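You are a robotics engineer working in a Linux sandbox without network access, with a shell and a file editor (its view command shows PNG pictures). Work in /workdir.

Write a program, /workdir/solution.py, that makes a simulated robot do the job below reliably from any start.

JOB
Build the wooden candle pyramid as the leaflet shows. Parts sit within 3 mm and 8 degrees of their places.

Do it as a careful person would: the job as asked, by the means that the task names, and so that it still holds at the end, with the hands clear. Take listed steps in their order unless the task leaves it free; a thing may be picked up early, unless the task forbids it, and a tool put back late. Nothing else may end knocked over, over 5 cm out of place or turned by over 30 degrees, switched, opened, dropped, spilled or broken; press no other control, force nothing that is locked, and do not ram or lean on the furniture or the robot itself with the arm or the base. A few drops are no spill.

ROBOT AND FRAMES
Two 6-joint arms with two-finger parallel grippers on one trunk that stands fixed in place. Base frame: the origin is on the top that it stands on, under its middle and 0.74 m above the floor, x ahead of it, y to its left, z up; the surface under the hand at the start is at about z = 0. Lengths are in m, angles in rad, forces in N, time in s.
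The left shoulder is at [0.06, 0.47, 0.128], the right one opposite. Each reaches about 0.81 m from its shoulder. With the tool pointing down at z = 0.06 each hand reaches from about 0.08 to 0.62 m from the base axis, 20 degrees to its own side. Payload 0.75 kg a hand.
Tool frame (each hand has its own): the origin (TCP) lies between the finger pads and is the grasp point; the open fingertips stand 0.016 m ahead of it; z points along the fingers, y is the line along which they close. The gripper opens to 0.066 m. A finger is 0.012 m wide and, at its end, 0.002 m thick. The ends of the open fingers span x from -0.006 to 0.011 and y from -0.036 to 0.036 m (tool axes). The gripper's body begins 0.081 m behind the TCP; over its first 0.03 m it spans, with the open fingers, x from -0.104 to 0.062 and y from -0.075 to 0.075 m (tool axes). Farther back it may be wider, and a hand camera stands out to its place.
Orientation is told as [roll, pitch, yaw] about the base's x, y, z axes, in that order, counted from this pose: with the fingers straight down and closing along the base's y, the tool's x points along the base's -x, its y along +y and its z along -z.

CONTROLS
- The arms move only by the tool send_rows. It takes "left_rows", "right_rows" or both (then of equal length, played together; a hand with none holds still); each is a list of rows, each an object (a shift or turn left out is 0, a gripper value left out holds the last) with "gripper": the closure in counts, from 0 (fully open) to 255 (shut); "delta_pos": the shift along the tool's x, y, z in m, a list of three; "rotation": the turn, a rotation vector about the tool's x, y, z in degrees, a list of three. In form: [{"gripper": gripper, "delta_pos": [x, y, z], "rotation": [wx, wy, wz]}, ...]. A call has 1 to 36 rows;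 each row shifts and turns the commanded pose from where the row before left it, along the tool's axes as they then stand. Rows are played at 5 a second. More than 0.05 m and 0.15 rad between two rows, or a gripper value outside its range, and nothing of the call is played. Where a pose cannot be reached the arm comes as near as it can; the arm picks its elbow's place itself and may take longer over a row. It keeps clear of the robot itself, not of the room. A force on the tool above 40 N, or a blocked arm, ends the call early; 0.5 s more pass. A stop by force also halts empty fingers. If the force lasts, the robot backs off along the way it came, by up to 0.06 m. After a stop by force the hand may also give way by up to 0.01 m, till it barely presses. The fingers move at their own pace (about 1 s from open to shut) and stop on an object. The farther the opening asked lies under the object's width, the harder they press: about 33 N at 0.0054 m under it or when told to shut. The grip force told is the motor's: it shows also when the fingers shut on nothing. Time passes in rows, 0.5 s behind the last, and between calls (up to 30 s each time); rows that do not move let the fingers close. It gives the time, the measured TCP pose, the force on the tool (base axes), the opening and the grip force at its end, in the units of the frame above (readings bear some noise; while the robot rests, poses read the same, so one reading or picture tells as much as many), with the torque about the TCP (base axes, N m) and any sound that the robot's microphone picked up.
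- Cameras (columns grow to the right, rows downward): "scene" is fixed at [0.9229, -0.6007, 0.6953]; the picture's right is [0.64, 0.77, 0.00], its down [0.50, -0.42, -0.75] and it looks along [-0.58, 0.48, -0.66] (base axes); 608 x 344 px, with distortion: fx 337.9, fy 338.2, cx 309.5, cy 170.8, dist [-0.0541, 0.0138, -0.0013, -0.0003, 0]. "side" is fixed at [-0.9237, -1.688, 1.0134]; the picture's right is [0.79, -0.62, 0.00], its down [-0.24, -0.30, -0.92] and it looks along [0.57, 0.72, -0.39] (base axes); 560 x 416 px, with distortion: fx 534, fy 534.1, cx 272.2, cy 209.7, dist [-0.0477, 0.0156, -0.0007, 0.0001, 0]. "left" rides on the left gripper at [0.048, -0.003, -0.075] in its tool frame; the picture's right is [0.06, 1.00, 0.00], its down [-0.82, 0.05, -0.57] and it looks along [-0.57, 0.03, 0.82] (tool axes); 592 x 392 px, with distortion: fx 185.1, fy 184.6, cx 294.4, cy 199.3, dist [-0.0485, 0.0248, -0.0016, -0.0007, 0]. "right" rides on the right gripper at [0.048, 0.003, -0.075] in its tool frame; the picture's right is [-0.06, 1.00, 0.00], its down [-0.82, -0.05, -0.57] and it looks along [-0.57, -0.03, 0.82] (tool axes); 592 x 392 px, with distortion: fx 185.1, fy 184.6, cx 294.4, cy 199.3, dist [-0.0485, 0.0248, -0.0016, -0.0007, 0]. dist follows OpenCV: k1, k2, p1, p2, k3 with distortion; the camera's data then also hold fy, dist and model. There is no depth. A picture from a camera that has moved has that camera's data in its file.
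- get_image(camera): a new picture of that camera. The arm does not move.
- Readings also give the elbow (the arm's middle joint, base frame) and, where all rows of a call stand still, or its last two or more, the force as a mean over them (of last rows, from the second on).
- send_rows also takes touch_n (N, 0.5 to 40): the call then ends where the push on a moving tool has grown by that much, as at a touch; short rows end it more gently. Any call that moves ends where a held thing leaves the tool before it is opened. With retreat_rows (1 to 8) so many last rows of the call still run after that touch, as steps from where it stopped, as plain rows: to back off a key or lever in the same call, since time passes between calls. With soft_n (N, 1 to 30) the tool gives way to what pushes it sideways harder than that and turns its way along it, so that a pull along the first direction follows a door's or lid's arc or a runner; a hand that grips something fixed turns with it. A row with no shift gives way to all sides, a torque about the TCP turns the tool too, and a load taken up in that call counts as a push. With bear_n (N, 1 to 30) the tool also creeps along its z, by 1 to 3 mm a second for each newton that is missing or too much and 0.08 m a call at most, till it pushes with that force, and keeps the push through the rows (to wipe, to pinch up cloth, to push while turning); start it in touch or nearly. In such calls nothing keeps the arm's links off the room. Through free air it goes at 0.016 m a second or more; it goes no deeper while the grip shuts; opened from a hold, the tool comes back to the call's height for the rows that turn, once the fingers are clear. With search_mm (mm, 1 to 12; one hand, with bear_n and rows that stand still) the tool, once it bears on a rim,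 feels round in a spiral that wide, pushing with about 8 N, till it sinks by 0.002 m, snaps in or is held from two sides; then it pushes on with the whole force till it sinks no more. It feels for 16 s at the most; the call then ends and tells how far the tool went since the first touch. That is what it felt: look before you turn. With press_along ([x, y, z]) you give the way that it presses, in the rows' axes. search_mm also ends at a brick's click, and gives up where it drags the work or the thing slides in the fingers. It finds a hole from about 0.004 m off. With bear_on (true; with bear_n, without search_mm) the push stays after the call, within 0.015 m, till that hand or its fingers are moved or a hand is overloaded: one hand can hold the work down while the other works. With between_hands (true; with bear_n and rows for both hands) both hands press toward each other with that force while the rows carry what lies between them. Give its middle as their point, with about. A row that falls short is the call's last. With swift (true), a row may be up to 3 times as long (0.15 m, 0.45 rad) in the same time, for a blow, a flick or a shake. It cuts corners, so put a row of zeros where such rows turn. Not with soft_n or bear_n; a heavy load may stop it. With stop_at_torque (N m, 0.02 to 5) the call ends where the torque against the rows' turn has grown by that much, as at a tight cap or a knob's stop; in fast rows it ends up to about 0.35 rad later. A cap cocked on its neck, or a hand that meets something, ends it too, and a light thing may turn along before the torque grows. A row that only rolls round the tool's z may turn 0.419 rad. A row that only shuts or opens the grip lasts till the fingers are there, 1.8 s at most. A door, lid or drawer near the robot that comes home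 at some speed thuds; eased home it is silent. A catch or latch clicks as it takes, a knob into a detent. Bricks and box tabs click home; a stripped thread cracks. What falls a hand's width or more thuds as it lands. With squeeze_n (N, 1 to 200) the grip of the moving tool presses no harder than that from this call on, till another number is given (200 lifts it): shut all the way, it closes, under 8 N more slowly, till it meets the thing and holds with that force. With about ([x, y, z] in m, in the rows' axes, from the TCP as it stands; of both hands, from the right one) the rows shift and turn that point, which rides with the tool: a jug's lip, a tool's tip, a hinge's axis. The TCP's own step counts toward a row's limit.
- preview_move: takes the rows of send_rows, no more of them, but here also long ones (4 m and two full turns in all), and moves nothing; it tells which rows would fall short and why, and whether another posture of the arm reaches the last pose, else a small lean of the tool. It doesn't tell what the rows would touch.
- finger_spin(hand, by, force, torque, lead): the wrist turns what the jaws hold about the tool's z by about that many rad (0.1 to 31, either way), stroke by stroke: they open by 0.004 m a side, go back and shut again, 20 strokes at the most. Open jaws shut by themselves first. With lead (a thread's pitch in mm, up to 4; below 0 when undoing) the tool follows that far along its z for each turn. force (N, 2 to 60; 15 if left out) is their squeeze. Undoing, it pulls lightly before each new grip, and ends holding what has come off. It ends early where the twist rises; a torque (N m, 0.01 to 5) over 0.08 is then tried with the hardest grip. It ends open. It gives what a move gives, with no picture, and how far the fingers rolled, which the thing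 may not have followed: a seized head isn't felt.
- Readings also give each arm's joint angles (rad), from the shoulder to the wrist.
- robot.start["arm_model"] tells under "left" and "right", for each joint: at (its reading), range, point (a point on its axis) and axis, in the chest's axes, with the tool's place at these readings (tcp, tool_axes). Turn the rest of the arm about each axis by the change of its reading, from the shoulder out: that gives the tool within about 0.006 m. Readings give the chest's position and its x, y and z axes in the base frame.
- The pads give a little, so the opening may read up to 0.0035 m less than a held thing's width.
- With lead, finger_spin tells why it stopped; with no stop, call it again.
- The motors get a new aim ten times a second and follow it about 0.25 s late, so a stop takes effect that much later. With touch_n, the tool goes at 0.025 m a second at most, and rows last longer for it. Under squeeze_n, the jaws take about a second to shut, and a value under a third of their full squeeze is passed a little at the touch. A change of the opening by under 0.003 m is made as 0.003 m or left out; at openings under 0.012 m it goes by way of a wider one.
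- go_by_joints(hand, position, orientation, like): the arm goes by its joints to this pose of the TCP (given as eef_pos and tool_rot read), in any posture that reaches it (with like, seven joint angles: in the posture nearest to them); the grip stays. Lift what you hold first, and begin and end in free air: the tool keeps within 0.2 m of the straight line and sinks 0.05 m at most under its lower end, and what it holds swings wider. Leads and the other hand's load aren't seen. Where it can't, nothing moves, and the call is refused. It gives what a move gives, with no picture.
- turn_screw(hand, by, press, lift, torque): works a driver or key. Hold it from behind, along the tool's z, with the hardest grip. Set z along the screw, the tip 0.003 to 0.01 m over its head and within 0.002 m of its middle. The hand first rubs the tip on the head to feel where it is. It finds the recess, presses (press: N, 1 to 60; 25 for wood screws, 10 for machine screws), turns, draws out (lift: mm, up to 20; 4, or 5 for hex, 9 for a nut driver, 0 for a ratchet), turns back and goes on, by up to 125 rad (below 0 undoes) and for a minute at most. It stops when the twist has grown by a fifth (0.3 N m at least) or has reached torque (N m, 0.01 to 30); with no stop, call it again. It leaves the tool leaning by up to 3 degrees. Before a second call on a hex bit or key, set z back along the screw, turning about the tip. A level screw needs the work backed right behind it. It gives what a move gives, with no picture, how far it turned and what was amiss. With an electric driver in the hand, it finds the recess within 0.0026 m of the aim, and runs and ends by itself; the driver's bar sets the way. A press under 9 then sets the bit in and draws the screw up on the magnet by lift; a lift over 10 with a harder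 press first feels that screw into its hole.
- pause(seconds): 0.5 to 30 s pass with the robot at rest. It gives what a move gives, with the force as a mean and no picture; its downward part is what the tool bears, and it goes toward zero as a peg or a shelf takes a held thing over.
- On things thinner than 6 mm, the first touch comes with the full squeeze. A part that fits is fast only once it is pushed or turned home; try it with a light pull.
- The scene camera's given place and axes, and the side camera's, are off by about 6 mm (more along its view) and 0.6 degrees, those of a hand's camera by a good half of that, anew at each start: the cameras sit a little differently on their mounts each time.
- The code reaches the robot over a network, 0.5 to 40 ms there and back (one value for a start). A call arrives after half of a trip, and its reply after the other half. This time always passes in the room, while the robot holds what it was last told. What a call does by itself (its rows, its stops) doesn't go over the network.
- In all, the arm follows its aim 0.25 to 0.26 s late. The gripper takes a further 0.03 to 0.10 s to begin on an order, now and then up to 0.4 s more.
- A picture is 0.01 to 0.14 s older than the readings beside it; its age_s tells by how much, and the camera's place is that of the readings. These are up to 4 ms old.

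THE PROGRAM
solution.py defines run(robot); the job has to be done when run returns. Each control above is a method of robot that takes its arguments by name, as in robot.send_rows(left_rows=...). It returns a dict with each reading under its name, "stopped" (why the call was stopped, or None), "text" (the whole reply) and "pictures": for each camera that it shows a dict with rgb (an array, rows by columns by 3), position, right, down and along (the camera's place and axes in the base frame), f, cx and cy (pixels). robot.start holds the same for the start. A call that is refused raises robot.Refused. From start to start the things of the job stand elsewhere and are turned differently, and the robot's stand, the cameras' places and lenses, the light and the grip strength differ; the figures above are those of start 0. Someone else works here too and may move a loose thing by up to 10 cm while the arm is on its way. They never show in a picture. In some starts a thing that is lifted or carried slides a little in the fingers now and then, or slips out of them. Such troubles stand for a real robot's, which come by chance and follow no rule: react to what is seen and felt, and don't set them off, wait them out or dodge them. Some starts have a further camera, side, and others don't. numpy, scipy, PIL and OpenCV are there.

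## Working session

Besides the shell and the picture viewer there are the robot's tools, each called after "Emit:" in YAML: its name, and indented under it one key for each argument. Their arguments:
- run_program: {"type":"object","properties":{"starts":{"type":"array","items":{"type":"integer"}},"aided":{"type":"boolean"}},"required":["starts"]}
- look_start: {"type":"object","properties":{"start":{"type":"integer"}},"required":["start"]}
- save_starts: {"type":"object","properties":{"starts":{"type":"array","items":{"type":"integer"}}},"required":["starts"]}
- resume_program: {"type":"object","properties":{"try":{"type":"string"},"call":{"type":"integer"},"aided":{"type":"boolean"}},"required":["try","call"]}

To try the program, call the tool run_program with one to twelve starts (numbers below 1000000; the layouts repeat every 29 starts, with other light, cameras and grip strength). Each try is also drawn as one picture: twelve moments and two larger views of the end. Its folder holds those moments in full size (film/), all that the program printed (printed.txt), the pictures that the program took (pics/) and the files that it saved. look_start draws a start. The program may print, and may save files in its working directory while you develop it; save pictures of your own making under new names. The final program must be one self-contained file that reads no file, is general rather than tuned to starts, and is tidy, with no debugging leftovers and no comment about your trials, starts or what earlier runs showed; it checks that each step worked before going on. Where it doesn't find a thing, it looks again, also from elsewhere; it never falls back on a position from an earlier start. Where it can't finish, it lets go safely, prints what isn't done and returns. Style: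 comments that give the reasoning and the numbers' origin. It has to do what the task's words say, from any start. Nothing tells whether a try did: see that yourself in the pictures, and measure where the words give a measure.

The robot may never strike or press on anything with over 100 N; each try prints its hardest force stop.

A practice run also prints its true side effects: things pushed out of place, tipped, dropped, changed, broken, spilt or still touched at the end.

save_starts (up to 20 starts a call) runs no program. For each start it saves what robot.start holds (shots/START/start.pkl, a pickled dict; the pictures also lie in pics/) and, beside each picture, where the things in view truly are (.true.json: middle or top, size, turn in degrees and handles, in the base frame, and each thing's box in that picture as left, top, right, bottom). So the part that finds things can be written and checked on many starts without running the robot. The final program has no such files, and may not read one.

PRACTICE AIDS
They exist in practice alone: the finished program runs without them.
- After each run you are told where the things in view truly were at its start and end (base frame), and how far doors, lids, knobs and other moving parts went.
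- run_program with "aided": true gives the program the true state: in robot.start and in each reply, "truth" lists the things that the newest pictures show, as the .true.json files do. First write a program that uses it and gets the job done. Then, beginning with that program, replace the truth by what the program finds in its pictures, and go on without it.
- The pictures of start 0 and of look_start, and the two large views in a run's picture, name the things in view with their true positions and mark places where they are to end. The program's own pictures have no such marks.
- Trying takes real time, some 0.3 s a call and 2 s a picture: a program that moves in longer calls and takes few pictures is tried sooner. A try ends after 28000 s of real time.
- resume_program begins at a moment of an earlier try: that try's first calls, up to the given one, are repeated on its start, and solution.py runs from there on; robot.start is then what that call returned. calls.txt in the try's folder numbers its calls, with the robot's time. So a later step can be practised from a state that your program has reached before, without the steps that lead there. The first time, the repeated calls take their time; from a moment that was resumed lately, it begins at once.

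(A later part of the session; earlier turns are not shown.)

```bash
cd /workdir; cat src/50_grasp.py src/55_take.py
```

```text
# ---------------------------------------------------------------------------- choosing grasps

PAD = shift(3.5 * MM, 0, 11 * MM)  # the middle of a pad in the fingers' frame; its tip is 6.5 mm on and 10 mm wide
BEARINGS = turn(2, np.arange(0, 360, 15) * DEG)
OPEN, LET_GO = 11 * MM, 8 * MM  # how much wider than a part the fingers are before they take it, and after
TILTS, ANY_TILT = range(-30, 61, 10), range(-70, 131, 10)
# Where round parts are held: their width there, the height above which the fingertips stay (mm), and a cost.
# A part may slide by some millimetres on the way, so the shallow hold on the hub's collar comes last.
ROUND = dict(turntable=[(8.1, 105, 0), (8.1, 128, 0)], tree=[(23.6, 9, 0)], snowman=[(23.2, 12, 0)], bell=[(18.9, 20, 0)],
             pillar=[(15.8, 66, 0), (15.8, 94, 0)], candle=[(13.4, 38, 0), (13.4, 48, 0.1), (13.4, 16, 0.8)], hub=[(16, 39.3, 2.5)])
TURNS = np.array(sorted(range(-150, 181, 30), key=abs)) * DEG  # by which a wheel may bring a seat nearer
TWISTS = np.array([0, 15, -15, 30, -30, 42, -42]) * DEG  # by which the closing fingers may turn the star in its holder
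BOTH_WAYS = turn(2, np.array([0, np.pi]))


def opening(body, width):
    """The gap with which the fingers come at a part; the star may stand askew between them."""
    return width + (30 * MM if body.kind == "star" and body.spins else OPEN)


def pinches(frames, floor, tilts):
    """A part's poses in fingers that close along the frames' y, tilted by these degrees with the camera on the
    lower side. The cost prefers 25 degrees, from where the camera sees under the part."""
    frames = np.reshape(frames, (-1, 4, 4))
    t = np.repeat(np.array(tilts) * DEG, len(frames))
    height = shift(z=floor * MM + 6.5 * MM * np.cos(t) + 5 * MM * np.abs(np.sin(t)))
    return PAD @ turn(1, t) @ inv(np.tile(frames, (len(tilts), 1, 1)) @ height @ FINGERS_DOWN), 0.012 * np.abs(t / DEG - 25)


def flat_pinches(places):
    """A part's poses in fingers that close along the z of these frames, from all sides."""
    G = PAD @ inv((np.reshape(places, (-1, 1, 4, 4)) @ BEARINGS @ turn(0, np.pi / 2)).reshape(-1, 1, 4, 4) @ BOTH_WAYS)
    return G.reshape(-1, 4, 4), np.zeros(G.size // 16)


def grasps(kind, fallen=False):
    """All grasps of a part: its poses in the fingers, its widths there, their costs, and which serve to put it in."""
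    sets = []

    def add(pinched, width, extra=0.0, final=True, shallower=0.0):
        G, cost = pinched
        sets.append((shift(z=shallower * MM) @ G, np.full(len(G), width * MM), cost + extra, np.full(len(G), final)))

    for width, floor, extra in ROUND.get(kind, ()):
        add(pinches(BEARINGS, floor, ANY_TILT if fallen else TILTS), width, extra)
        if fallen and kind != "hub":  # close to the table, only the pads' ends get at it
            add(pinches(BEARINGS, floor, ANY_TILT), width, extra + 0.3, shallower=3.5)
    if kind == "hub":
        # Its disc leaves the open fingers 2 mm a side. Well tilted, they slide past it and can't lift it by chance.
        add(pinches(BEARINGS, 18.5, (40, 50, 60)), 62, -1.2)
        if fallen:
            add(pinches(BEARINGS, 18.5, range(70, 291, 15)), 62, final=False)
            add(pinches(BEARINGS @ turn(0, np.pi), -14, ANY_TILT), 18, final=False)
            add(flat_pinches(BEARINGS[::2] @ shift(24 * MM, 0, 27 * MM)), 22, final=False)
    elif kind == "yoke":
        for out, extra in ((30, 0), (39, 0.3)):  # nearer its middle, its weight turns it less in the fingers
            arms = turn(2, np.arange(3) * 120 * DEG)[:, None] @ shift(out * MM) @ BOTH_WAYS
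            add(pinches(arms, 1.8, TILTS), 21.8, extra)
        if fallen:
            add(pinches(arms @ shift(20 * MM) @ turn(0, np.pi), -11, TILTS), 21.8, final=False)
    elif kind == "star":
        add(pinches(BOTH_WAYS, 23, TILTS), 6.6)
        if fallen:
            add(pinches(BEARINGS[::6], 2, range(70, 111, 10)), 7.4, final=False, shallower=4.3)
    elif kind == "vane":
        for floor, extra in ((1.8, 0), (3.6, 0.4)):
            add(pinches(shift(9 * MM) @ BOTH_WAYS, floor, TILTS), 7.7, extra)
        # One that lies is taken by its blade, or else by its bar or peg, and has to change hands.
        for out, shallower, extra in ((52, 0, 0.3), (52, 8, 0.9), (64, 0, 0), (64, 8, 0.3), (74, 4, 0.3), (74, 14, 1.0)):
            add(flat_pinches(shift(out * MM, 0, 8.1 * MM) @ turn(0, 28.5 * DEG)), 2.6, extra, False, shallower)
        for frame, width in ((shift(17 * MM, 0, 7 * MM), 14), (shift(z=-9 * MM) @ turn(1, np.pi / 2), 10),
                             (shift(14 * MM, 0, 7 * MM) @ turn(0, np.pi / 2), 7.7)):
            for shallower in (0, 3, 5):
                add(flat_pinches(frame), width, 1.5 + 0.2 * shallower, False, shallower)
    return [np.concatenate(column) for column in zip(*sets)]


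class Seat:
    """Where a part goes: its possible poses on a parent, and the heights above them (mm) at which it has to
    find a hole or a pin."""

    def __init__(self, parent, poses, *mouths):
        self.parent, self.poses, self.mouths = parent, np.reshape(poses, (-1, 4, 4)), np.array(mouths) * MM
        self.depth = self.mouths[0]


class Planner(Survey):
    def costs(self, arm, H, gap, lift, solids, carried=None):
        """The cost of working at each hand pose H, infinite where it can't be done. The hand must also get
        45 mm back along its fingers, and up by `lift`, where it need not clear what it carries."""
        flat = H.reshape(-1, 4, 4)
        _, first, back = np.unique(np.round(flat[:, :3].reshape(-1, 12) + 1e-4, 3), axis=0, return_index=True, return_inverse=True)
        flat = flat[first]
        Q = arm.joints(np.array([flat @ shift(z=-d * MM) for d in (0, 12, 26, 45)] + [shift(z=lift * s) @ flat for s in (0.5, 1)]))
        cost, room = ease(Q).max(0), np.full(len(flat), AMPLE)
        for k, joints in enumerate(Q):
            alive = np.isfinite(cost) & (room > 2 * MM)
            if alive.any():
                near = solids + ([(carried.shape, carried.place)] if carried and k < 4 else [])
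                room[alive] = np.minimum(room[alive], self.room(arm.hand(joints[alive]), gap, near))
        for failure in arm.failures:
            cost += 1.5 * np.exp(-((change(failure, flat) / ([0.05] * 3 + [0.5] * 3)) ** 2).sum(1))
        return np.where(room > 2 * MM, cost + 6 * MM / np.maximum(room, MM), np.inf)[back.ravel()].reshape(H.shape[:-2])

    def pick_costs(self, arm, body, G, widths):
        solids, cost = self.solids(arm, (body, arm.other)), np.full(len(G), np.inf)
        for width in np.unique(widths):
            some = widths == width
            cost[some] = self.costs(arm, body.place @ inv(G[some]), opening(body, width), 40 * MM, solids, body)
        return cost

    def seat_costs(self, arm, body, seat, G, width):
        """For each grasp and each pose of the seat."""
        H = seat.parent.place @ seat.poses @ inv(G)[:, None]
        return self.costs(arm, H, width + LET_GO, seat.depth + 20 * MM, self.solids(arm, (body, arm.other)))

    def turned_costs(self, arm, body, seat, G, width):
        """For each grasp the least cost of putting the part in, and the turn that the seat's wheel needs for it."""
        wheel, start, costs = seat.parent, seat.parent.own, []
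        angles = TURNS if body.kind in FIGURES + ["vane"] else TURNS[:1]
        for angle in angles:
            wheel.own = start @ turn(2, angle)
            costs.append(self.seat_costs(arm, body, seat, G, width).min(1) + (1 + 0.25 * abs(angle)) * bool(angle))
        wheel.own = start
        return np.min(costs, 0), angles[np.argmin(costs, 0)]

    def onward(self, arm, body, seat):
        """All grasps of the part, their widths, the costs of putting it in with each, and the wheel's turns for that."""
        G, widths, cost, final = grasps(body.kind, lean(body.place) > 0.5 and not body.holder)
        there, angles = np.full(len(G), np.inf), np.zeros(len(G))
        for width in np.unique(widths[final]):
            some = final & (widths == width)
            there[some], angles[some] = self.turned_costs(arm, body, seat, G[some], width)
        return G, widths, cost + there, angles

    def any_grasp(self, body):
        """A way to get hold of a part where no square grasp will do, as (arm, pose in the fingers, width), or None.
        The fingers come at it askew, and it turns as they shut."""
        G, widths, cost, _ = grasps(body.kind, lean(body.place) > 0.5)
        for degrees in (0.1, 5, 10, 16):
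            some = RANDOM.integers(len(G), size=5000)
            skew = RANDOM.uniform(-1.7, 1.7, (len(some), 6)) * [1.5 * MM, 0.7 * MM, 0.4 * MM, degrees * DEG, 5 * DEG, degrees * DEG / 2]
            skewed = PAD @ motion(skew) @ inv(PAD) @ G[some]
            total = np.array([self.pick_costs(arm, body, skewed, widths[some]) for arm in self.arms]) + cost[some] + 3 * np.abs(skew[:, 3])
            if np.isfinite(total).sum() > 5 or np.isfinite(total).any() and degrees > 10:
                side, k = np.unravel_index(total.argmin(), total.shape)
                return self.arms[side], skewed[k], widths[some[k]]
        return None

    def choose(self, body, seat):
        """The best way to pick a part for a seat, as (arm, pose in the fingers, width, the wheel's turn), or None.
        It changes hands on the way only if it must."""
        G, widths, own, _ = grasps(body.kind, lean(body.place) > 0.5)
        twists = TWISTS if body.spins and not body.seated else TWISTS[:1]
        twisted = {arm: np.array([self.pick_costs(arm, body, G @ turn(2, a), widths) + abs(a) for a in twists]) for arm in self.arms}
        picks = {arm: twisted[arm].min(0) for arm in self.arms}
        if not np.isfinite(list(picks.values())).any():
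            return None
        onward = {arm: self.onward(arm, body, seat) for arm in self.arms}
        for direct in (True, False):
            ways = sorted((cost, k, arm.side) for arm in self.arms if direct or np.isfinite(onward[arm.other][2]).any()
                          for k, cost in enumerate(picks[arm] + (onward[arm][2] if direct else own)) if np.isfinite(cost))
            for _, k, side in ways[:12] + ways[12::1 + len(ways) // 25]:
                arm = self.arms[side == "right"]
                angles = [onward[arm][3][k]] if direct else [m[3] for m in self.meetings(arm, body, G[k], widths[k], onward[arm.other])]
                if angles:
                    return arm, G[k] @ turn(2, twists[twisted[arm][:, k].argmin()]), widths[k], angles[0]
        return None

    def meetings(self, giver, body, held, width, onward):
        """Where a part, held like this, can pass to the other hand: the giver's joints, the taker's grasp, its
        width, and the wheel's turn that goes with it."""
        taker, (G, widths, cost, angles) = giver.other, onward
        fit = np.flatnonzero(np.isfinite(cost))
        if not len(fit):
            return []
        # In the part's frame: the taker has to get in past the giver's fingers, and these out past the taker's.
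        solids = [(shape, inv(held) @ shift(z=-back * MM) @ shift(y=s * min(width + LET_GO, WIDEST) / 2))
                  for s, shape in FINGERS + [(0, PALM)] for back in (0, 20, 45)]
        room = np.zeros(len(fit))
        for same in np.unique(widths[fit]):
            some = widths[fit] == same
            room[some] = np.min([self.room(inv(G[fit[some]]) @ shift(z=-back * MM), same + OPEN, solids, False) for back in (0, 20, 45)], 0)
        cost = cost[fit] + np.where(room > 4 * MM, 12 * MM / np.maximum(room, MM), np.inf)
        fit, cost = (x[np.argsort(cost)[:min(24, np.isfinite(cost).sum())]] for x in (fit, cost))
        if not len(fit):
            return []
        n = 4000
        spot = RANDOM.uniform([0.1, -0.3, 0.1], [0.5, 0.3, 0.36], (n, 3))
        bearing = np.arctan2(*(spot - giver.shoulder).T[1::-1]) + RANDOM.normal(0, 0.6, n)
        H = pose(spot) @ turn(2, bearing) @ turn(1, -RANDOM.uniform(0, 1.3, n)) @ FINGERS_DOWN @ turn(2, RANDOM.uniform(-2.5, 2.5, n))
        own = np.maximum(ease(giver.joints(H)), ease(giver.joints(H @ shift(z=-45 * MM))))
        H, own = H[np.isfinite(own)], own[np.isfinite(own)]
        T = (H @ held)[:, None] @ inv(G[fit])
        # A part that drops here should fall on the bare table, and not far.
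        over = np.min([np.hypot(*(H[:, :2, 3] - apply(b.place, b.shape.middle[None])[0, :2]).T) - b.shape.radius
                       for b in self.bodies if b is not body and b.kind not in ("leaflet", "rail")], 0)
        total = (cost + np.maximum(ease(taker.joints(T)), ease(taker.joints(T @ shift(z=-45 * MM))))
                 + (own + 2 * H[:, 2, 3] + 8 * np.clip(0.05 - over, 0, 0.1))[:, None])
        found, solids = [], self.solids(giver, (body, taker))
        for i, k in zip(*np.unravel_index(np.argsort(total, None)[:300], total.shape)):
            if np.isfinite(total[i, k]) and len(found) < 3 and all(
                    self.room(P @ shift(z=-np.array([0, 45 * MM])), 0.04, solids).min() > 20 * MM for P in (H[i], T[i, k])):
                if least_distance(apply(H[i] @ held, body.shape.skin)[None], np.zeros(len(body.shape.skin)), solids)[0] > 25 * MM:
                    found.append((giver.joints(H[i]), G[fit[k]], widths[fit[k]], angles[fit[k]]))
        return found

    def sharpness(self, view, bodies, centre, reach):
        """How well a view would pin down each body's place (a 3 x 3 matrix), by its edges near the centre.
        Along the line of sight it is not trusted."""
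        result, along = [], unit(centre - view.C[:3, 3])
        for body, (points, _, normal, _, weight) in zip(bodies, view.edges(bodies)):
            P = apply(view.seen(body), points)
            g = normal * view.f / P[:, 2:]
            g = np.c_[g, -(g * P[:, :2]).sum(1) / P[:, 2]] @ view.C[:3, :3].T @ (np.eye(3) - np.outer(along, along))
            near = np.exp(-((apply(view.C, P) - centre) ** 2).sum(1) / reach ** 2)
            result.append(g.T @ (g * (weight * near)[:, None]) + np.eye(3) / (3 * MM) ** 2)
        return np.array(result)

    def go_and_see(self, arm, bodies, centre, reach, distance, partner=None, near=None):
        """Take the arm to where its view of the bodies adds most to the partner view's, preferring joints close
        to `near`. False if there is no such place."""
        other = arm.other
        known = self.sharpness(partner, bodies, centre, reach) if partner else 0
        Q = arm.joints(aimed(centre, distance, (12, 80), 4000) @ inv(arm.eye))
        effort = 0.1 * ease(Q) + 0.06 * np.abs(Q - (arm.q if near is None else near)).max(1)
        some = np.flatnonzero(np.isfinite(effort))[:260]
        some = some[self.clearance(arm, Q[some]) > 16 * MM][:50]
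        cost = [np.log(np.trace(np.linalg.inv(known + self.sharpness(View(arm, q, self.bodies), bodies, centre, reach)),
                                axis1=1, axis2=2).sum()) / 2 for q in Q[some]] + effort[some]
        return any(self.travel(arm, Q[k]) for k in some[np.argsort(cost)[:5]])


# ---------------------------------------------------------------------------- taking a part

class Hands(Planner):
    def track(self, views, body):
        """Find a body, and what it stands in, afresh in views of one arm. That arm's own errors end up in
        their poses, where they do no harm to a grasp close by."""
        for view in views:
            view.spread = spread(shift(z=0.12), 0.25, 0.08)
        root, before = body.chain[-1], Memory(body.chain, [])
        if root is not self.base:  # of which little shows from close to the pyramid
            search(views, root, play(root, 2.0 if len(views) == 1 else 1.0))
        wheel = next((link for link in body.chain if link.spins), body)
        group = [wheel] + self.riders(wheel) if body.seated else [body]
        share, count = overall(fit_turned(views, {link: play(link) for link in body.chain + group}, wheel, 18 * wheel.spins), group)
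        note("track", body, len(views), share, count, change(before.bodies[root], root.own) * 1e3, heading(inv(before.bodies[wheel]) @ wheel.own) / DEG)
        if share < SEEN and count > 8:
            before.restore()
            raise Lost(body)

    def take(self, arm, body, G, width, aloft=False):
        """Close the fingers on a body with the grasp G, after two looks from different sides."""
        def target(back=0.0):
            return body.place @ inv(G) @ shift(z=-back)

        arm.local, wide = np.eye(4), opening(body, width)
        arm.failures.append(target())  # until it has worked
        centre, ready = (target() @ PAD)[:3, 3], arm.joints(target(45 * MM))
        if arm.gap < 0.05:
            arm.grip(WIDEST)
        if not aloft and body.chain[-1] is not self.base:
            # Whatever has been moved may stand anywhere within 0.1 m, so the first look is from above all of it.
            self.unseen = [drum(centre, 130, apply(body.place, body.shape.corners)[:, 2].max())]
        try:
            seen = self.go_and_see(arm, [body], centre, 50 * MM, (0.11, 0.24), View(arm, ready, self.bodies), ready)
        finally:
            self.unseen = []
        views = [self.look(arm)] if seen else []
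        if views:
            self.track(views, body)
            self.audit(views, 0.3)
        if not self.travel(arm, arm.joints(target(45 * MM)), wide):
            raise Trouble(f"no way to the {body.kind}")
        arm.sync()
        arm.glide(target(26 * MM))
        views.append(self.look(arm))
        self.track(views, body)
        try:
            arm.settle(target(12 * MM), 1.5 * MM)
            arm.settle(target(), step=4 * MM)
            note("at grasp", change(arm.hand(), target()) * 1e3)
            arm.grip(0)
            note("shut", arm.gap * 1e3, width * 1e3)
            if not max(width - PAD_GIVE, EMPTY) < arm.gap < width + 2.5 * MM:
                raise Trouble(f"the fingers missed the {body.kind}")
        except Trouble:
            self.release(arm, wide)
            raise
        # The pads centre the part and square it to themselves; along them it stays as it was met.
        body.attach(holder=arm)
        square, widths, _, _ = grasps(body.kind, True)
        slips = change(PAD, body.own @ inv(square[widths == width]) @ PAD)
        k = np.linalg.norm(slips * [10, 10, 10, 1, 1, 1], axis=1).argmin()
        slip, G = slips[k] * [1, 0, 1, 0, 1, 0], square[widths == width][k]
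        body.own, body.seated, arm.width = PAD @ motion(slip) @ inv(PAD) @ G, False, width
        arm.failures.pop()

    def release(self, arm, gap):
        """Open the fingers and draw them back along themselves, as far as the arm can."""
        arm.grip(gap)
        H = arm.hand() @ shift(z=-np.array([45, 30, 15]) * MM)
        for back in H[np.isfinite(arm.joints(H)).all(1)][:1]:
            arm.glide(back, 6 * MM)

    def check_grip(self, arm):
        """Look at the part in the fingers, which may have let it slide."""
        body = arm.held
        before = body.own
        share, count = refit([self.look(arm)], {body: play(body, 1.5)}, body)[body]
        note("grip", body, share, count, change(PAD, body.own @ inv(before) @ PAD) * 1e3)
        if share < SEEN:
            body.own = before

    def pick(self, body, arm, G, width):
        note("pick", body, arm.side, lean(G @ FINGERS_DOWN) / DEG, (inv(G) @ PAD)[:3, 3] * 1e3, width * 1e3)
        self.rest(arm.other)
        self.take(arm, body, G, width)
        arm.glide(shift(z=18 * MM) @ arm.hand(), 4 * MM)
        arm.glide(shift(z=22 * MM) @ arm.hand())
        self.check_grip(arm)

    def hand_over(self, body, seat):
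        """Pass a part to the other hand, so that it suits the seat. False if there is no way."""
        giver, taker = body.holder, body.holder.other
        self.rest(taker)
        meetings = self.meetings(giver, body, body.own, giver.width, self.onward(taker, body, seat))
        meeting = next((m for m in meetings if self.travel(giver, m[0])), None)
        if meeting is None:
            return False
        note("meet", giver.hand()[:3, 3], lean(meeting[1] @ FINGERS_DOWN) / DEG)
        self.check_grip(giver)
        body.attach()
        try:
            self.take(taker, body, *meeting[1:3], aloft=True)
        finally:
            if not body.holder and giver.gap > EMPTY:
                body.attach(holder=giver)
        self.release(giver, giver.width + LET_GO)
        self.rest(giver)
        self.check_grip(taker)
        return True

    def put_down(self, arm, seat=None):
        """Set what the arm holds down on the bare table, upright if it can stand and the arm can do that, and
        if possible so that it can be taken from there to the seat."""
        body, count, spots = arm.held, 600, []
        note("down!", body)
        self.rest(arm.other)
        arm.local, held = np.eye(4), body.own
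        solids, skin = self.solids(arm, (body, arm.other)), SLIM[body.shape]
        for rest in rests(body.kind)[:2] * (body.kind != "star") + [resting(body.kind, up) for up in FALLEN[body.kind]]:
            T = shift(*RANDOM.uniform((0.1, -0.35), (0.45, 0.35), (count, 2)).T, 0.5 * MM) @ turn(2, RANDOM.uniform(-np.pi, np.pi, count)) @ rest
            cost = self.costs(arm, T @ inv(held), arm.width + LET_GO, 40 * MM, solids)
            cost[least_distance(apply(T, skin), np.full(len(skin), 25 * MM), solids, False) < 4 * MM] = np.inf
            spots += list(T[np.argsort(cost)[:min(6, np.isfinite(cost).sum())]])

        def handy(T):
            body.holder, body.own = None, T
            way = self.choose(body, seat)
            body.holder, body.own = arm, held
            return way is not None

        for T in itertools.chain(filter(handy, spots if seat else []), spots):
            if self.travel(arm, arm.joints(shift(z=40 * MM) @ T @ inv(held))):
                arm.sync()
                arm.settle(T @ inv(held), MM, 4 * MM)
                body.attach()
                return self.release(arm, arm.width + LET_GO)
        raise Trouble(f"there is no place to put the {body.kind} down")

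    def turn_wheel(self, wheel, angle):
        """Turn the turntable or the hub, stroke by stroke, as far as a free hand can."""
        goal = wheel.own @ turn(2, angle)
        for _ in range(5):
            left = heading(inv(wheel.own) @ goal)
            if abs(left) < 10 * DEG or not any(self.stroke(wheel, left / parts) for parts in (1, 2, 3) if abs(left) / parts < 100 * DEG):
                return

    def stroke(self, wheel, angle):
        """Turn the turntable by its spindle, or the hub by one of its vanes. False if no hand can."""
        handles = [body for body in self.all("vane") if body.parent is wheel] or [wheel]
        start, ways = wheel.own, []
        for arm, handle in ((arm, handle) for arm in self.arms if not arm.held for handle in handles):
            G, widths, cost, final = grasps(handle.kind)
            along = []
            for share in np.linspace(0, 1, 5):
                wheel.own = start @ turn(2, share * angle)
                along.append(self.pick_costs(arm, handle, G[final], widths[final]))
            total = cost[final] + np.max(along, 0)
            ways.append((total.min(), arm, handle, G[final][total.argmin()], widths[final][total.argmin()]))
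        wheel.own = start
        cost, arm, handle, G, width = min(ways, key=lambda way: way[0])
        if np.isinf(cost):
            return False
        note("turn", wheel, angle / DEG, arm.side, cost)
        self.rest(arm.other)
        parent, own = handle.parent, handle.own
        self.take(arm, handle, G, width)
        handle.attach(parent=parent)
        handle.own, handle.seated = handle.own if handle is wheel else own, True
        axis, H = wheel.place, arm.hand()
        try:
            arc = arm.joints(axis @ turn(2, np.linspace(0, angle, 3 + int(abs(angle) / (3 * DEG))))[1:] @ inv(axis) @ H)
            arm.follow(arc[np.isfinite(arc).all(1).cumprod() > 0])
            arm.glide(arm.hand())
        finally:
            wheel.own = wheel.own @ turn(2, heading(inv(axis) @ arm.hand() @ inv(H) @ axis))
            self.release(arm, width + LET_GO)
        self.track([self.look(arm)], handle)
        return True
```

```bash
cd /workdir; cat src/60_put.py src/30_arm.py
```

```text
# ---------------------------------------------------------------------------- putting a part in

class Insertion:
    """Brings a held part down into its seat, with the other arm's camera as a second eye."""

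    def __init__(self, space, body, seat, goal):
        self.space, self.body, self.seat, self.goal = space, body, seat, goal
        self.arm, self.eyes = body.holder, [body.holder]
        # Heights are measured to 2 mm or so, and under its rim nothing but a hole's floor holds a part up.
        self.doubt = min(seat.mouths[-1] / 2, 3.5 * MM)

    def above(self, height):
        """The hand's pose with the part this high over its place."""
        return self.seat.parent.place @ self.goal @ shift(z=height) @ inv(self.body.own)

    def offset(self):
        return change(self.seat.parent.place @ self.goal, self.body.place)

    def height(self):
        return self.offset()[2]

    def call_helper(self):
        helper = self.arm.other
        if helper.gap < 0.05:
            helper.grip(WIDEST)
        mouth = (self.seat.parent.place @ self.goal @ shift(z=self.seat.mouths[-1]))[:3, 3]
        reach = 100 * MM if self.body.kind in ("yoke", "turntable") else 35 * MM
        own = View(self.arm, self.arm.q, self.space.bodies)
        if any(self.space.go_and_see(helper, [self.body, self.seat.parent], mouth, reach, far, own) for far in ((0.11, 0.2), (0.2, 0.32))):
            self.eyes.append(helper)

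    def sight(self, afresh=False):
        """Measure the part against its seat, and see that both are there."""
        body, parent = self.body, self.seat.parent
        views = [self.space.look(arm) for arm in self.eyes]
        views[-1].mate = views[0]
        for view in views:
            view.C = view.arm.local @ view.expected
        before = body.own, parent.place
        riders = [b for b in self.space.riders(parent) if b is not body]
        free = {link: play(link) for link in parent.chain + riders + [body]}
        found = refit(views, free, body, afresh)
        if parent.spins and overall(found, [parent] + riders)[0] < SEEN + 0.1:
            found = fit_turned(views, free, parent, 18)
        note("sight", " ".join("%s %.2f/%d" % (b.kind[:3], s, n) for b, (s, n) in found.items() if b not in riders), "offset", self.offset() * 1e3, "grip", change(before[0], body.own) * 1e3, "parent", change(before[1], parent.place) * 1e3)
        for group in ([parent] + riders, [body]):
            share, count = overall(found, group)
            if share < SEEN and count > 20:
                raise Lost(group[0])
        for view in views:
            view.arm.local = view.C @ inv(view.expected)

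    def wiggle(self, height, radius):
        """Two circles at this height, widening to the radius."""
        k = np.arange(1, 18)
        r = radius * np.minimum(k / 10, 1) * (k < 17)
        path = self.arm.joints(shift(r * np.cos(k * np.pi / 4), r * np.sin(k * np.pi / 4)) @ self.above(height))
        if np.isfinite(path).all():
            self.arm.follow(path)

    def lower(self, mouth, end, radius):
        """Feel the part past a mouth and down to a height. The arm is its own spring, of about 3.5 N a mm: an aim
        2.5 mm under the touch presses lightly, and circling then finds a hole that was just missed."""
        stuck = 0
        while self.height() > end + 0.8 * MM and stuck < (1 if self.height() < end + self.doubt else 2):
            height = self.height()
            aim = min(height, mouth) - 2.5 * MM if height > mouth - MM else max(height - 5 * MM, end - 1.5 * MM)
            self.arm.glide(self.above(aim), 1.7 * MM, 12 * MM)
            note("down", aim * 1e3, self.offset() * 1e3, self.arm.force)
            if self.height() > max(aim + 1.8 * MM, end + 0.8 * MM):
                self.wiggle(self.height() - 2.2 * MM, radius + stuck * 0.9 * MM)
                note("wiggled", self.offset() * 1e3, self.arm.force)
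            stuck = stuck + 1 if self.height() > min(height, mouth) - MM else 0

    def enter(self, mouth, end):
        """Try afresh from above the mouth until the part is down. The arm scatters by about 0.7 mm with each
        move, which is more than most holes allow, so a try may fail by chance."""
        for attempt in range(4):
            self.arm.settle(self.above(mouth + 3 * MM), 0.7 * MM, 3 * MM)
            self.sight(attempt > 0)
            for again in (False, True):
                self.lower(mouth, end, (1.4 + 0.3 * attempt) * MM)
                self.sight()
                if self.height() < end + (self.doubt if again else 1.5 * MM):
                    return
                if self.height() > mouth - 2 * MM:
                    break
            self.arm.glide(self.above(mouth + 7 * MM), 3 * MM)
            self.arm.sync()
        raise Trouble(f"the {self.body.kind} won't go in")

    def withdraw(self):
        if self.body.holder:
            self.arm.glide(shift(z=np.clip(self.seat.depth + 20 * MM - self.height(), 0, 0.07)) @ self.arm.hand(), 4 * MM)

    def run(self):
        arm, body, mouths = self.arm, self.body, self.seat.mouths
        arm.sync()
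        self.space.check_grip(arm)
        arm.glide(self.above(mouths[0] + 11 * MM), 5 * MM)
        self.call_helper()
        self.sight(True)
        for mouth, end in zip(mouths, [*(mouths[1:] + 5 * MM), 0]):
            self.enter(mouth, end)
        arm.glide(arm.hand())  # takes the spring out of the arm, or it would jump as it lets go
        body.attach(parent=self.seat.parent)
        self.space.release(arm, arm.width + LET_GO)
        self.sight(True)
        # Down in its seat a part has under 1 mm of play; one that has missed stands higher, or far beside it.
        miss = self.offset()
        note("SEATED", body, miss * 1e3)
        if np.hypot(*miss[:2]) > 5 * MM or abs(miss[2]) > self.doubt or np.linalg.norm(miss[3:6 if body.kind in KEYED else 5]) > 6.5 * DEG:
            raise Trouble(f"the {body.kind} sits badly")
        body.own, body.seated = self.goal @ turn(2, miss[5]), True
        if body.kind == "hub":  # it can turn on the spindle
            body.attach(parent=self.space.base)


KEYED = ("yoke", "vane", "star")  # the parts whose turn about the vertical matters


class Fitter(Hands):
    def insert(self, body, seat):
        """Put a held part into the seat. False if it is not held so that it can get there."""
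        arm = body.holder
        arm.local = np.eye(4)
        (cost,), (angle,) = self.turned_costs(arm, body, seat, body.own[None], arm.width)
        if np.isinf(cost) or arm.width < 3 * MM:  # by its blade, a vane can't be guided
            return False
        self.turn_wheel(seat.parent, angle)
        cost = self.seat_costs(arm, body, seat, body.own[None], arm.width)[0]
        self.rest(arm.other)
        self.audit([self.look(arm.other)], 0.6, [self.base])
        for k in np.argsort(cost)[:min(5, np.isfinite(cost).sum())]:
            insertion = Insertion(self, body, seat, seat.poses[k])
            if self.travel(arm, arm.joints(insertion.above(seat.depth + 20 * MM))):
                note("insert", body, arm.side, cost[k], arm.q)
                arm.failures.append(insertion.above(0))
                try:
                    insertion.run()
                except Trouble:
                    insertion.withdraw()
                    raise
                return True
        return False
# ---------------------------------------------------------------------------- arms

# Link lengths and joint ranges from robot.start["arm_model"]; the ranges keep a margin, and the
# wrist stays bent one way, so that each pose has a single posture.
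UPPER, FORE, HAND = np.array([0.05955, 0.0, 0.3]), 0.3, 0.1997
LOWEST = np.array([-3.0, -1.7, 0.45, -2.6, 0.22, -2.95])
HIGHEST = np.array([3.0, 1.15, 2.95, 2.6, 2.1, 2.95])
WIDEST, EMPTY = 66 * MM, 0.6 * MM  # the fingers wide open, and shut on nothing (a blade reads 1.4 mm)
PAD_GIVE = 4.5 * MM  # the opening reads up to 3.5 mm under a held thing's width; 1 mm more for the width's own error
FINGERS_DOWN = np.diag([-1.0, 1.0, -1.0, 1.0])  # the tool at roll = pitch = yaw = 0
# The hand cameras on their mounts as the task tells them (shift, rotation vector).
MOUNTS = {"left": motion([0.048, -0.0029, -0.0747, -0.4901, -0.4620, 1.4593]),
          "right": motion([0.048, 0.0029, -0.0747, -0.4688, -0.4981, 1.5739])}


class Arm:
    """One arm: its kinematics, what is known of their errors, and its motion.

    Joint vectors q are always in terms of the readings. hand(q) is where the fingers then truly are."""

    def __init__(self, robot, side):
        self.robot, self.side = robot, side
        self.sign = 1.0 if side == "left" else -1.0
        self.shoulder = np.array([0.06, 0.47 * self.sign, 0.128])
        self.eye = MOUNTS[side]     # the camera in the fingers' frame
        self.local = np.eye(4)      # what the last look showed of the error that remains at this place
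        self.other = None
        self.held, self.width = None, 0.0  # the body in its fingers, and how wide it is there
        self.gain = np.ones(3)      # colour balance of its camera
        self.failures = []          # hand poses at which the present step has gone wrong
        self.trim = np.zeros(6)
        self.calibrate(np.zeros(18))
        self.read(robot.start)
        self.aim = self.q

    def frames(self, q):
        """Elbow, wrist and tool poses of the ideal arm."""
        elbow = pose(self.shoulder) @ turn(2, q[..., 0]) @ turn(1, q[..., 1]) @ pose(UPPER) @ turn(1, q[..., 2])
        wrist = elbow @ shift(z=FORE) @ turn(2, q[..., 3]) @ turn(1, q[..., 4])
        return elbow, wrist, wrist @ turn(2, q[..., 5]) @ shift(z=HAND)

    def tool(self, q):
        return self.frames(q)[2]

    def inverse(self, T):
        """Joints of the ideal arm for tool poses; NaN out of reach."""
        w = T[..., :3, 3] - HAND * T[..., :3, 2] - self.shoulder
        out, upper, rake = np.hypot(w[..., 0], w[..., 1]), np.linalg.norm(UPPER), np.arctan2(UPPER[0], UPPER[2])
        c = (out ** 2 + w[..., 2] ** 2 - upper ** 2 - FORE ** 2) / (2 * upper * FORE)
        bend = np.arccos(np.where(np.abs(c) <= 1, c, np.nan))
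        q0 = np.arctan2(w[..., 1], w[..., 0])
        q1 = np.arctan2(out, w[..., 2]) - np.arctan2(FORE * np.sin(bend), upper + FORE * c) - rake
        M = turn(1, -q1 - bend - rake) @ turn(2, -q0) @ T
        return np.stack([q0, q1, bend + rake, np.arctan2(M[..., 1, 2], M[..., 0, 2]),
                         np.arccos(np.clip(M[..., 2, 2], -1, 1)), np.arctan2(M[..., 2, 1], -M[..., 2, 0])], -1)

    def calibrate(self, errors):
        """errors: the joints' zeros, the seat of the arm's foot and the seat of the camera (6 each)."""
        self.errors, self.zeros = errors, errors[:6]
        self.foot = pose(self.shoulder) @ motion(errors[6:12]) @ pose(-self.shoulder)
        self.mount = self.eye @ motion(errors[12:])

    def camera(self, q):
        return self.foot @ self.tool(q + self.zeros) @ self.mount

    def hand(self, q=None):
        return self.local @ self.camera(self.q if q is None else q) @ inv(self.eye)

    def joints(self, H):
        """Readings at which the fingers are at the poses H; NaN where the arm can't get there."""
        q = self.inverse(inv(self.local @ self.foot) @ H @ (self.eye @ inv(self.mount))) - self.zeros
        return np.where(((q > LOWEST) & (q < HIGHEST)).all(-1, keepdims=True), q, np.nan)

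    def read(self, reply):
        R = Rotation.from_euler("xyz", reply[self.side + "_tool_rot"]).as_matrix()
        self.q = self.inverse(pose(reply[self.side + "_eef_pos"], R) @ FINGERS_DOWN)
        self.gap = reply[self.side + "_finger_gap"]
        self.force = np.array(reply[self.side + "_ft_force"])

    def order(self, q, way):
        """What to command so that the joints come to q, moving in the directions `way` (-1 to 1 each).

        Each joint sags under its load and sticks within a band of friction. Both were measured by stepping
        to and fro at many postures: in mrad, with the shoulder's load in N m from the links' weights."""
        elbow, wrist, tool = (np.einsum("...i,...i", T[..., :2, 3] - self.shoulder[:2], turn(2, q[..., 0])[..., :2, 0])
                              for T in self.frames(q))
        load = (7.6 * elbow + 8.5 * wrist + 4.0 * tool)[..., None]
        shoulder = np.eye(6)[1]
        sag = np.array([0, 1.5, 6.8, 0, 1.5, 0]) + 3.2 * load * shoulder
        band = np.array([2.3, 8.2, 7.2, 2.6, 3.6, 3.0]) + 1.6 * np.abs(load) * shoulder
        return q + (band * way - sag) * 1e-3 + self.trim

    def sync(self):
        """Make the robot's commanded pose a known one, the one that holds the arm where it is."""
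        self.trim = np.zeros(6)
        self.aim = self.order(self.q, 0)
        T = self.tool(self.aim) @ FINGERS_DOWN
        try:
            self.read(self.robot.go_by_joints(hand=self.side, position=T[:3, 3].tolist(),
                                              orientation=Rotation.from_matrix(T[:3, :3]).as_euler("xyz").tolist()))
        except self.robot.Refused:
            self.aim = self.q

    def solids(self):
        """The arm as an obstacle: shapes with their poses."""
        elbow, wrist, _ = (self.foot @ T for T in self.frames(self.q + self.zeros))
        upper = elbow @ turn(1, np.arctan2(UPPER[0], UPPER[2]) - self.q[2] - self.zeros[2]) @ shift(z=-FORE)
        H = self.hand()
        return [(LINK, upper), (LINK, elbow), (PALM, H)] + [(shape, H @ shift(y=s * self.gap / 2)) for s, shape in FINGERS]

    def send(self, aims, grip=None, **options):
        """Play joint aims as rows, and see that the robot played them all and that nothing fell."""
        for first in range(0, len(aims), 36):
            part = aims[first:first + 36]
            T = self.tool(np.vstack([self.aim, part]))
            rows = [{"delta_pos": d[:3].tolist(), "rotation": (d[3:] / DEG).tolist()} for d in change(T[:-1], T[1:])]
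            if grip is not None:
                rows[0]["gripper"] = grip
            try:
                reply = self.robot.send_rows(**{self.side + "_rows": rows}, **options)
            except self.robot.Refused as refusal:
                self.sync()
                raise Trouble(f"the {self.side} arm refused: {refusal}")
            self.aim, why = part[-1], reply["stopped"] or ""
            arms = [self, self.other]
            for arm in arms:
                arm.read(reply)
            fallen = [arm.held for arm in arms if arm.held and (arm.gap < EMPTY or "left the tool" in why and arm.side + " hand" in why)]
            if why or "out of reach" in reply["text"] or "would meet" in reply["text"] or fallen:
                for body in fallen:
                    body.attach()
                for arm in arms:
                    arm.sync()
                raise Lost(fallen[0]) if fallen else Trouble(f"the {self.side} arm was stopped")

    def follow(self, path, **options):
        """Move through these joints, one row each, and come to rest at the last."""
        steps = np.diff(np.vstack([self.q, path]), axis=0)
        way = np.clip((steps + np.vstack([steps[1:], steps[-1:]])) / 0.003, -1, 1)
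        aims = self.order(np.asarray(path), way)
        self.send(np.vstack([aims, aims[-1], self.order(path[-1], 0.5 * way[-1])]), **options)

    def swing(self, stops, **options):
        """Go from one joint vector to the next, at up to 0.035 m and 0.12 rad a row, easing into each."""
        path, here = [], self.q
        for q in stops:
            T = self.tool(np.linspace(here, q, 13))
            steps = change(T[:-1], T[1:])
            rows = 12 * max(np.linalg.norm(steps[:, :3], axis=1).max() / 0.035, np.linalg.norm(steps[:, 3:], axis=1).max() / 0.12)
            pace = np.r_[0.5, np.ones(int(rows)), 0.6, 0.3, 0.1]
            path += list(here + np.outer(np.cumsum(pace) / pace.sum(), q - here))
            here = q
        self.trim = np.zeros(6)
        self.follow(path, **options)

    def line(self, A, B, step):
        """Joints along the straight way from hand pose A to B, at most `step` apart; NaN where it can't be."""
        d = change(A, B)
        n = 1 + int(max(np.linalg.norm(d[:3]), 0.12 * np.linalg.norm(d[3:])) / step)
        return self.joints(A @ motion(np.outer(np.arange(1, n + 1) / n, d)))

    def glide(self, H, step=8 * MM, slack=7 * MM):
        """Go straight to H. In free air the hand ends within 4 mm of it; more than `slack` means that it is held up."""
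        path = self.line(self.hand(), H, step)
        if np.isnan(path).any():
            raise Trouble(f"the {self.side} arm can't reach")
        self.follow(path)
        if np.linalg.norm(self.hand()[:3, 3] - H[:3, 3]) > slack:
            self.sync()
            raise Trouble(f"the {self.side} hand is held up")

    def settle(self, H, within=0.5 * MM, step=8 * MM):
        """Glide to H, then take up what friction leaves of the way."""
        self.glide(H, step)
        for _ in range(2):
            if np.linalg.norm(self.hand()[:3, 3] - H[:3, 3]) < within:
                break
            q = self.joints(H)
            self.trim = np.clip(self.trim + 0.4 * (q - self.q), -0.006, 0.006)
            self.follow([q])

    def grip(self, gap, rows=3, **options):
        """Open or shut the fingers where the arm stands; 0.262 mm a count."""
        self.send(np.tile(self.aim, (rows, 1)), grip=counts(gap), **options)


def counts(gap):
    return int(np.clip(round((WIDEST - gap) / 0.000261), 0, 255)) if gap > 0 else 255
```

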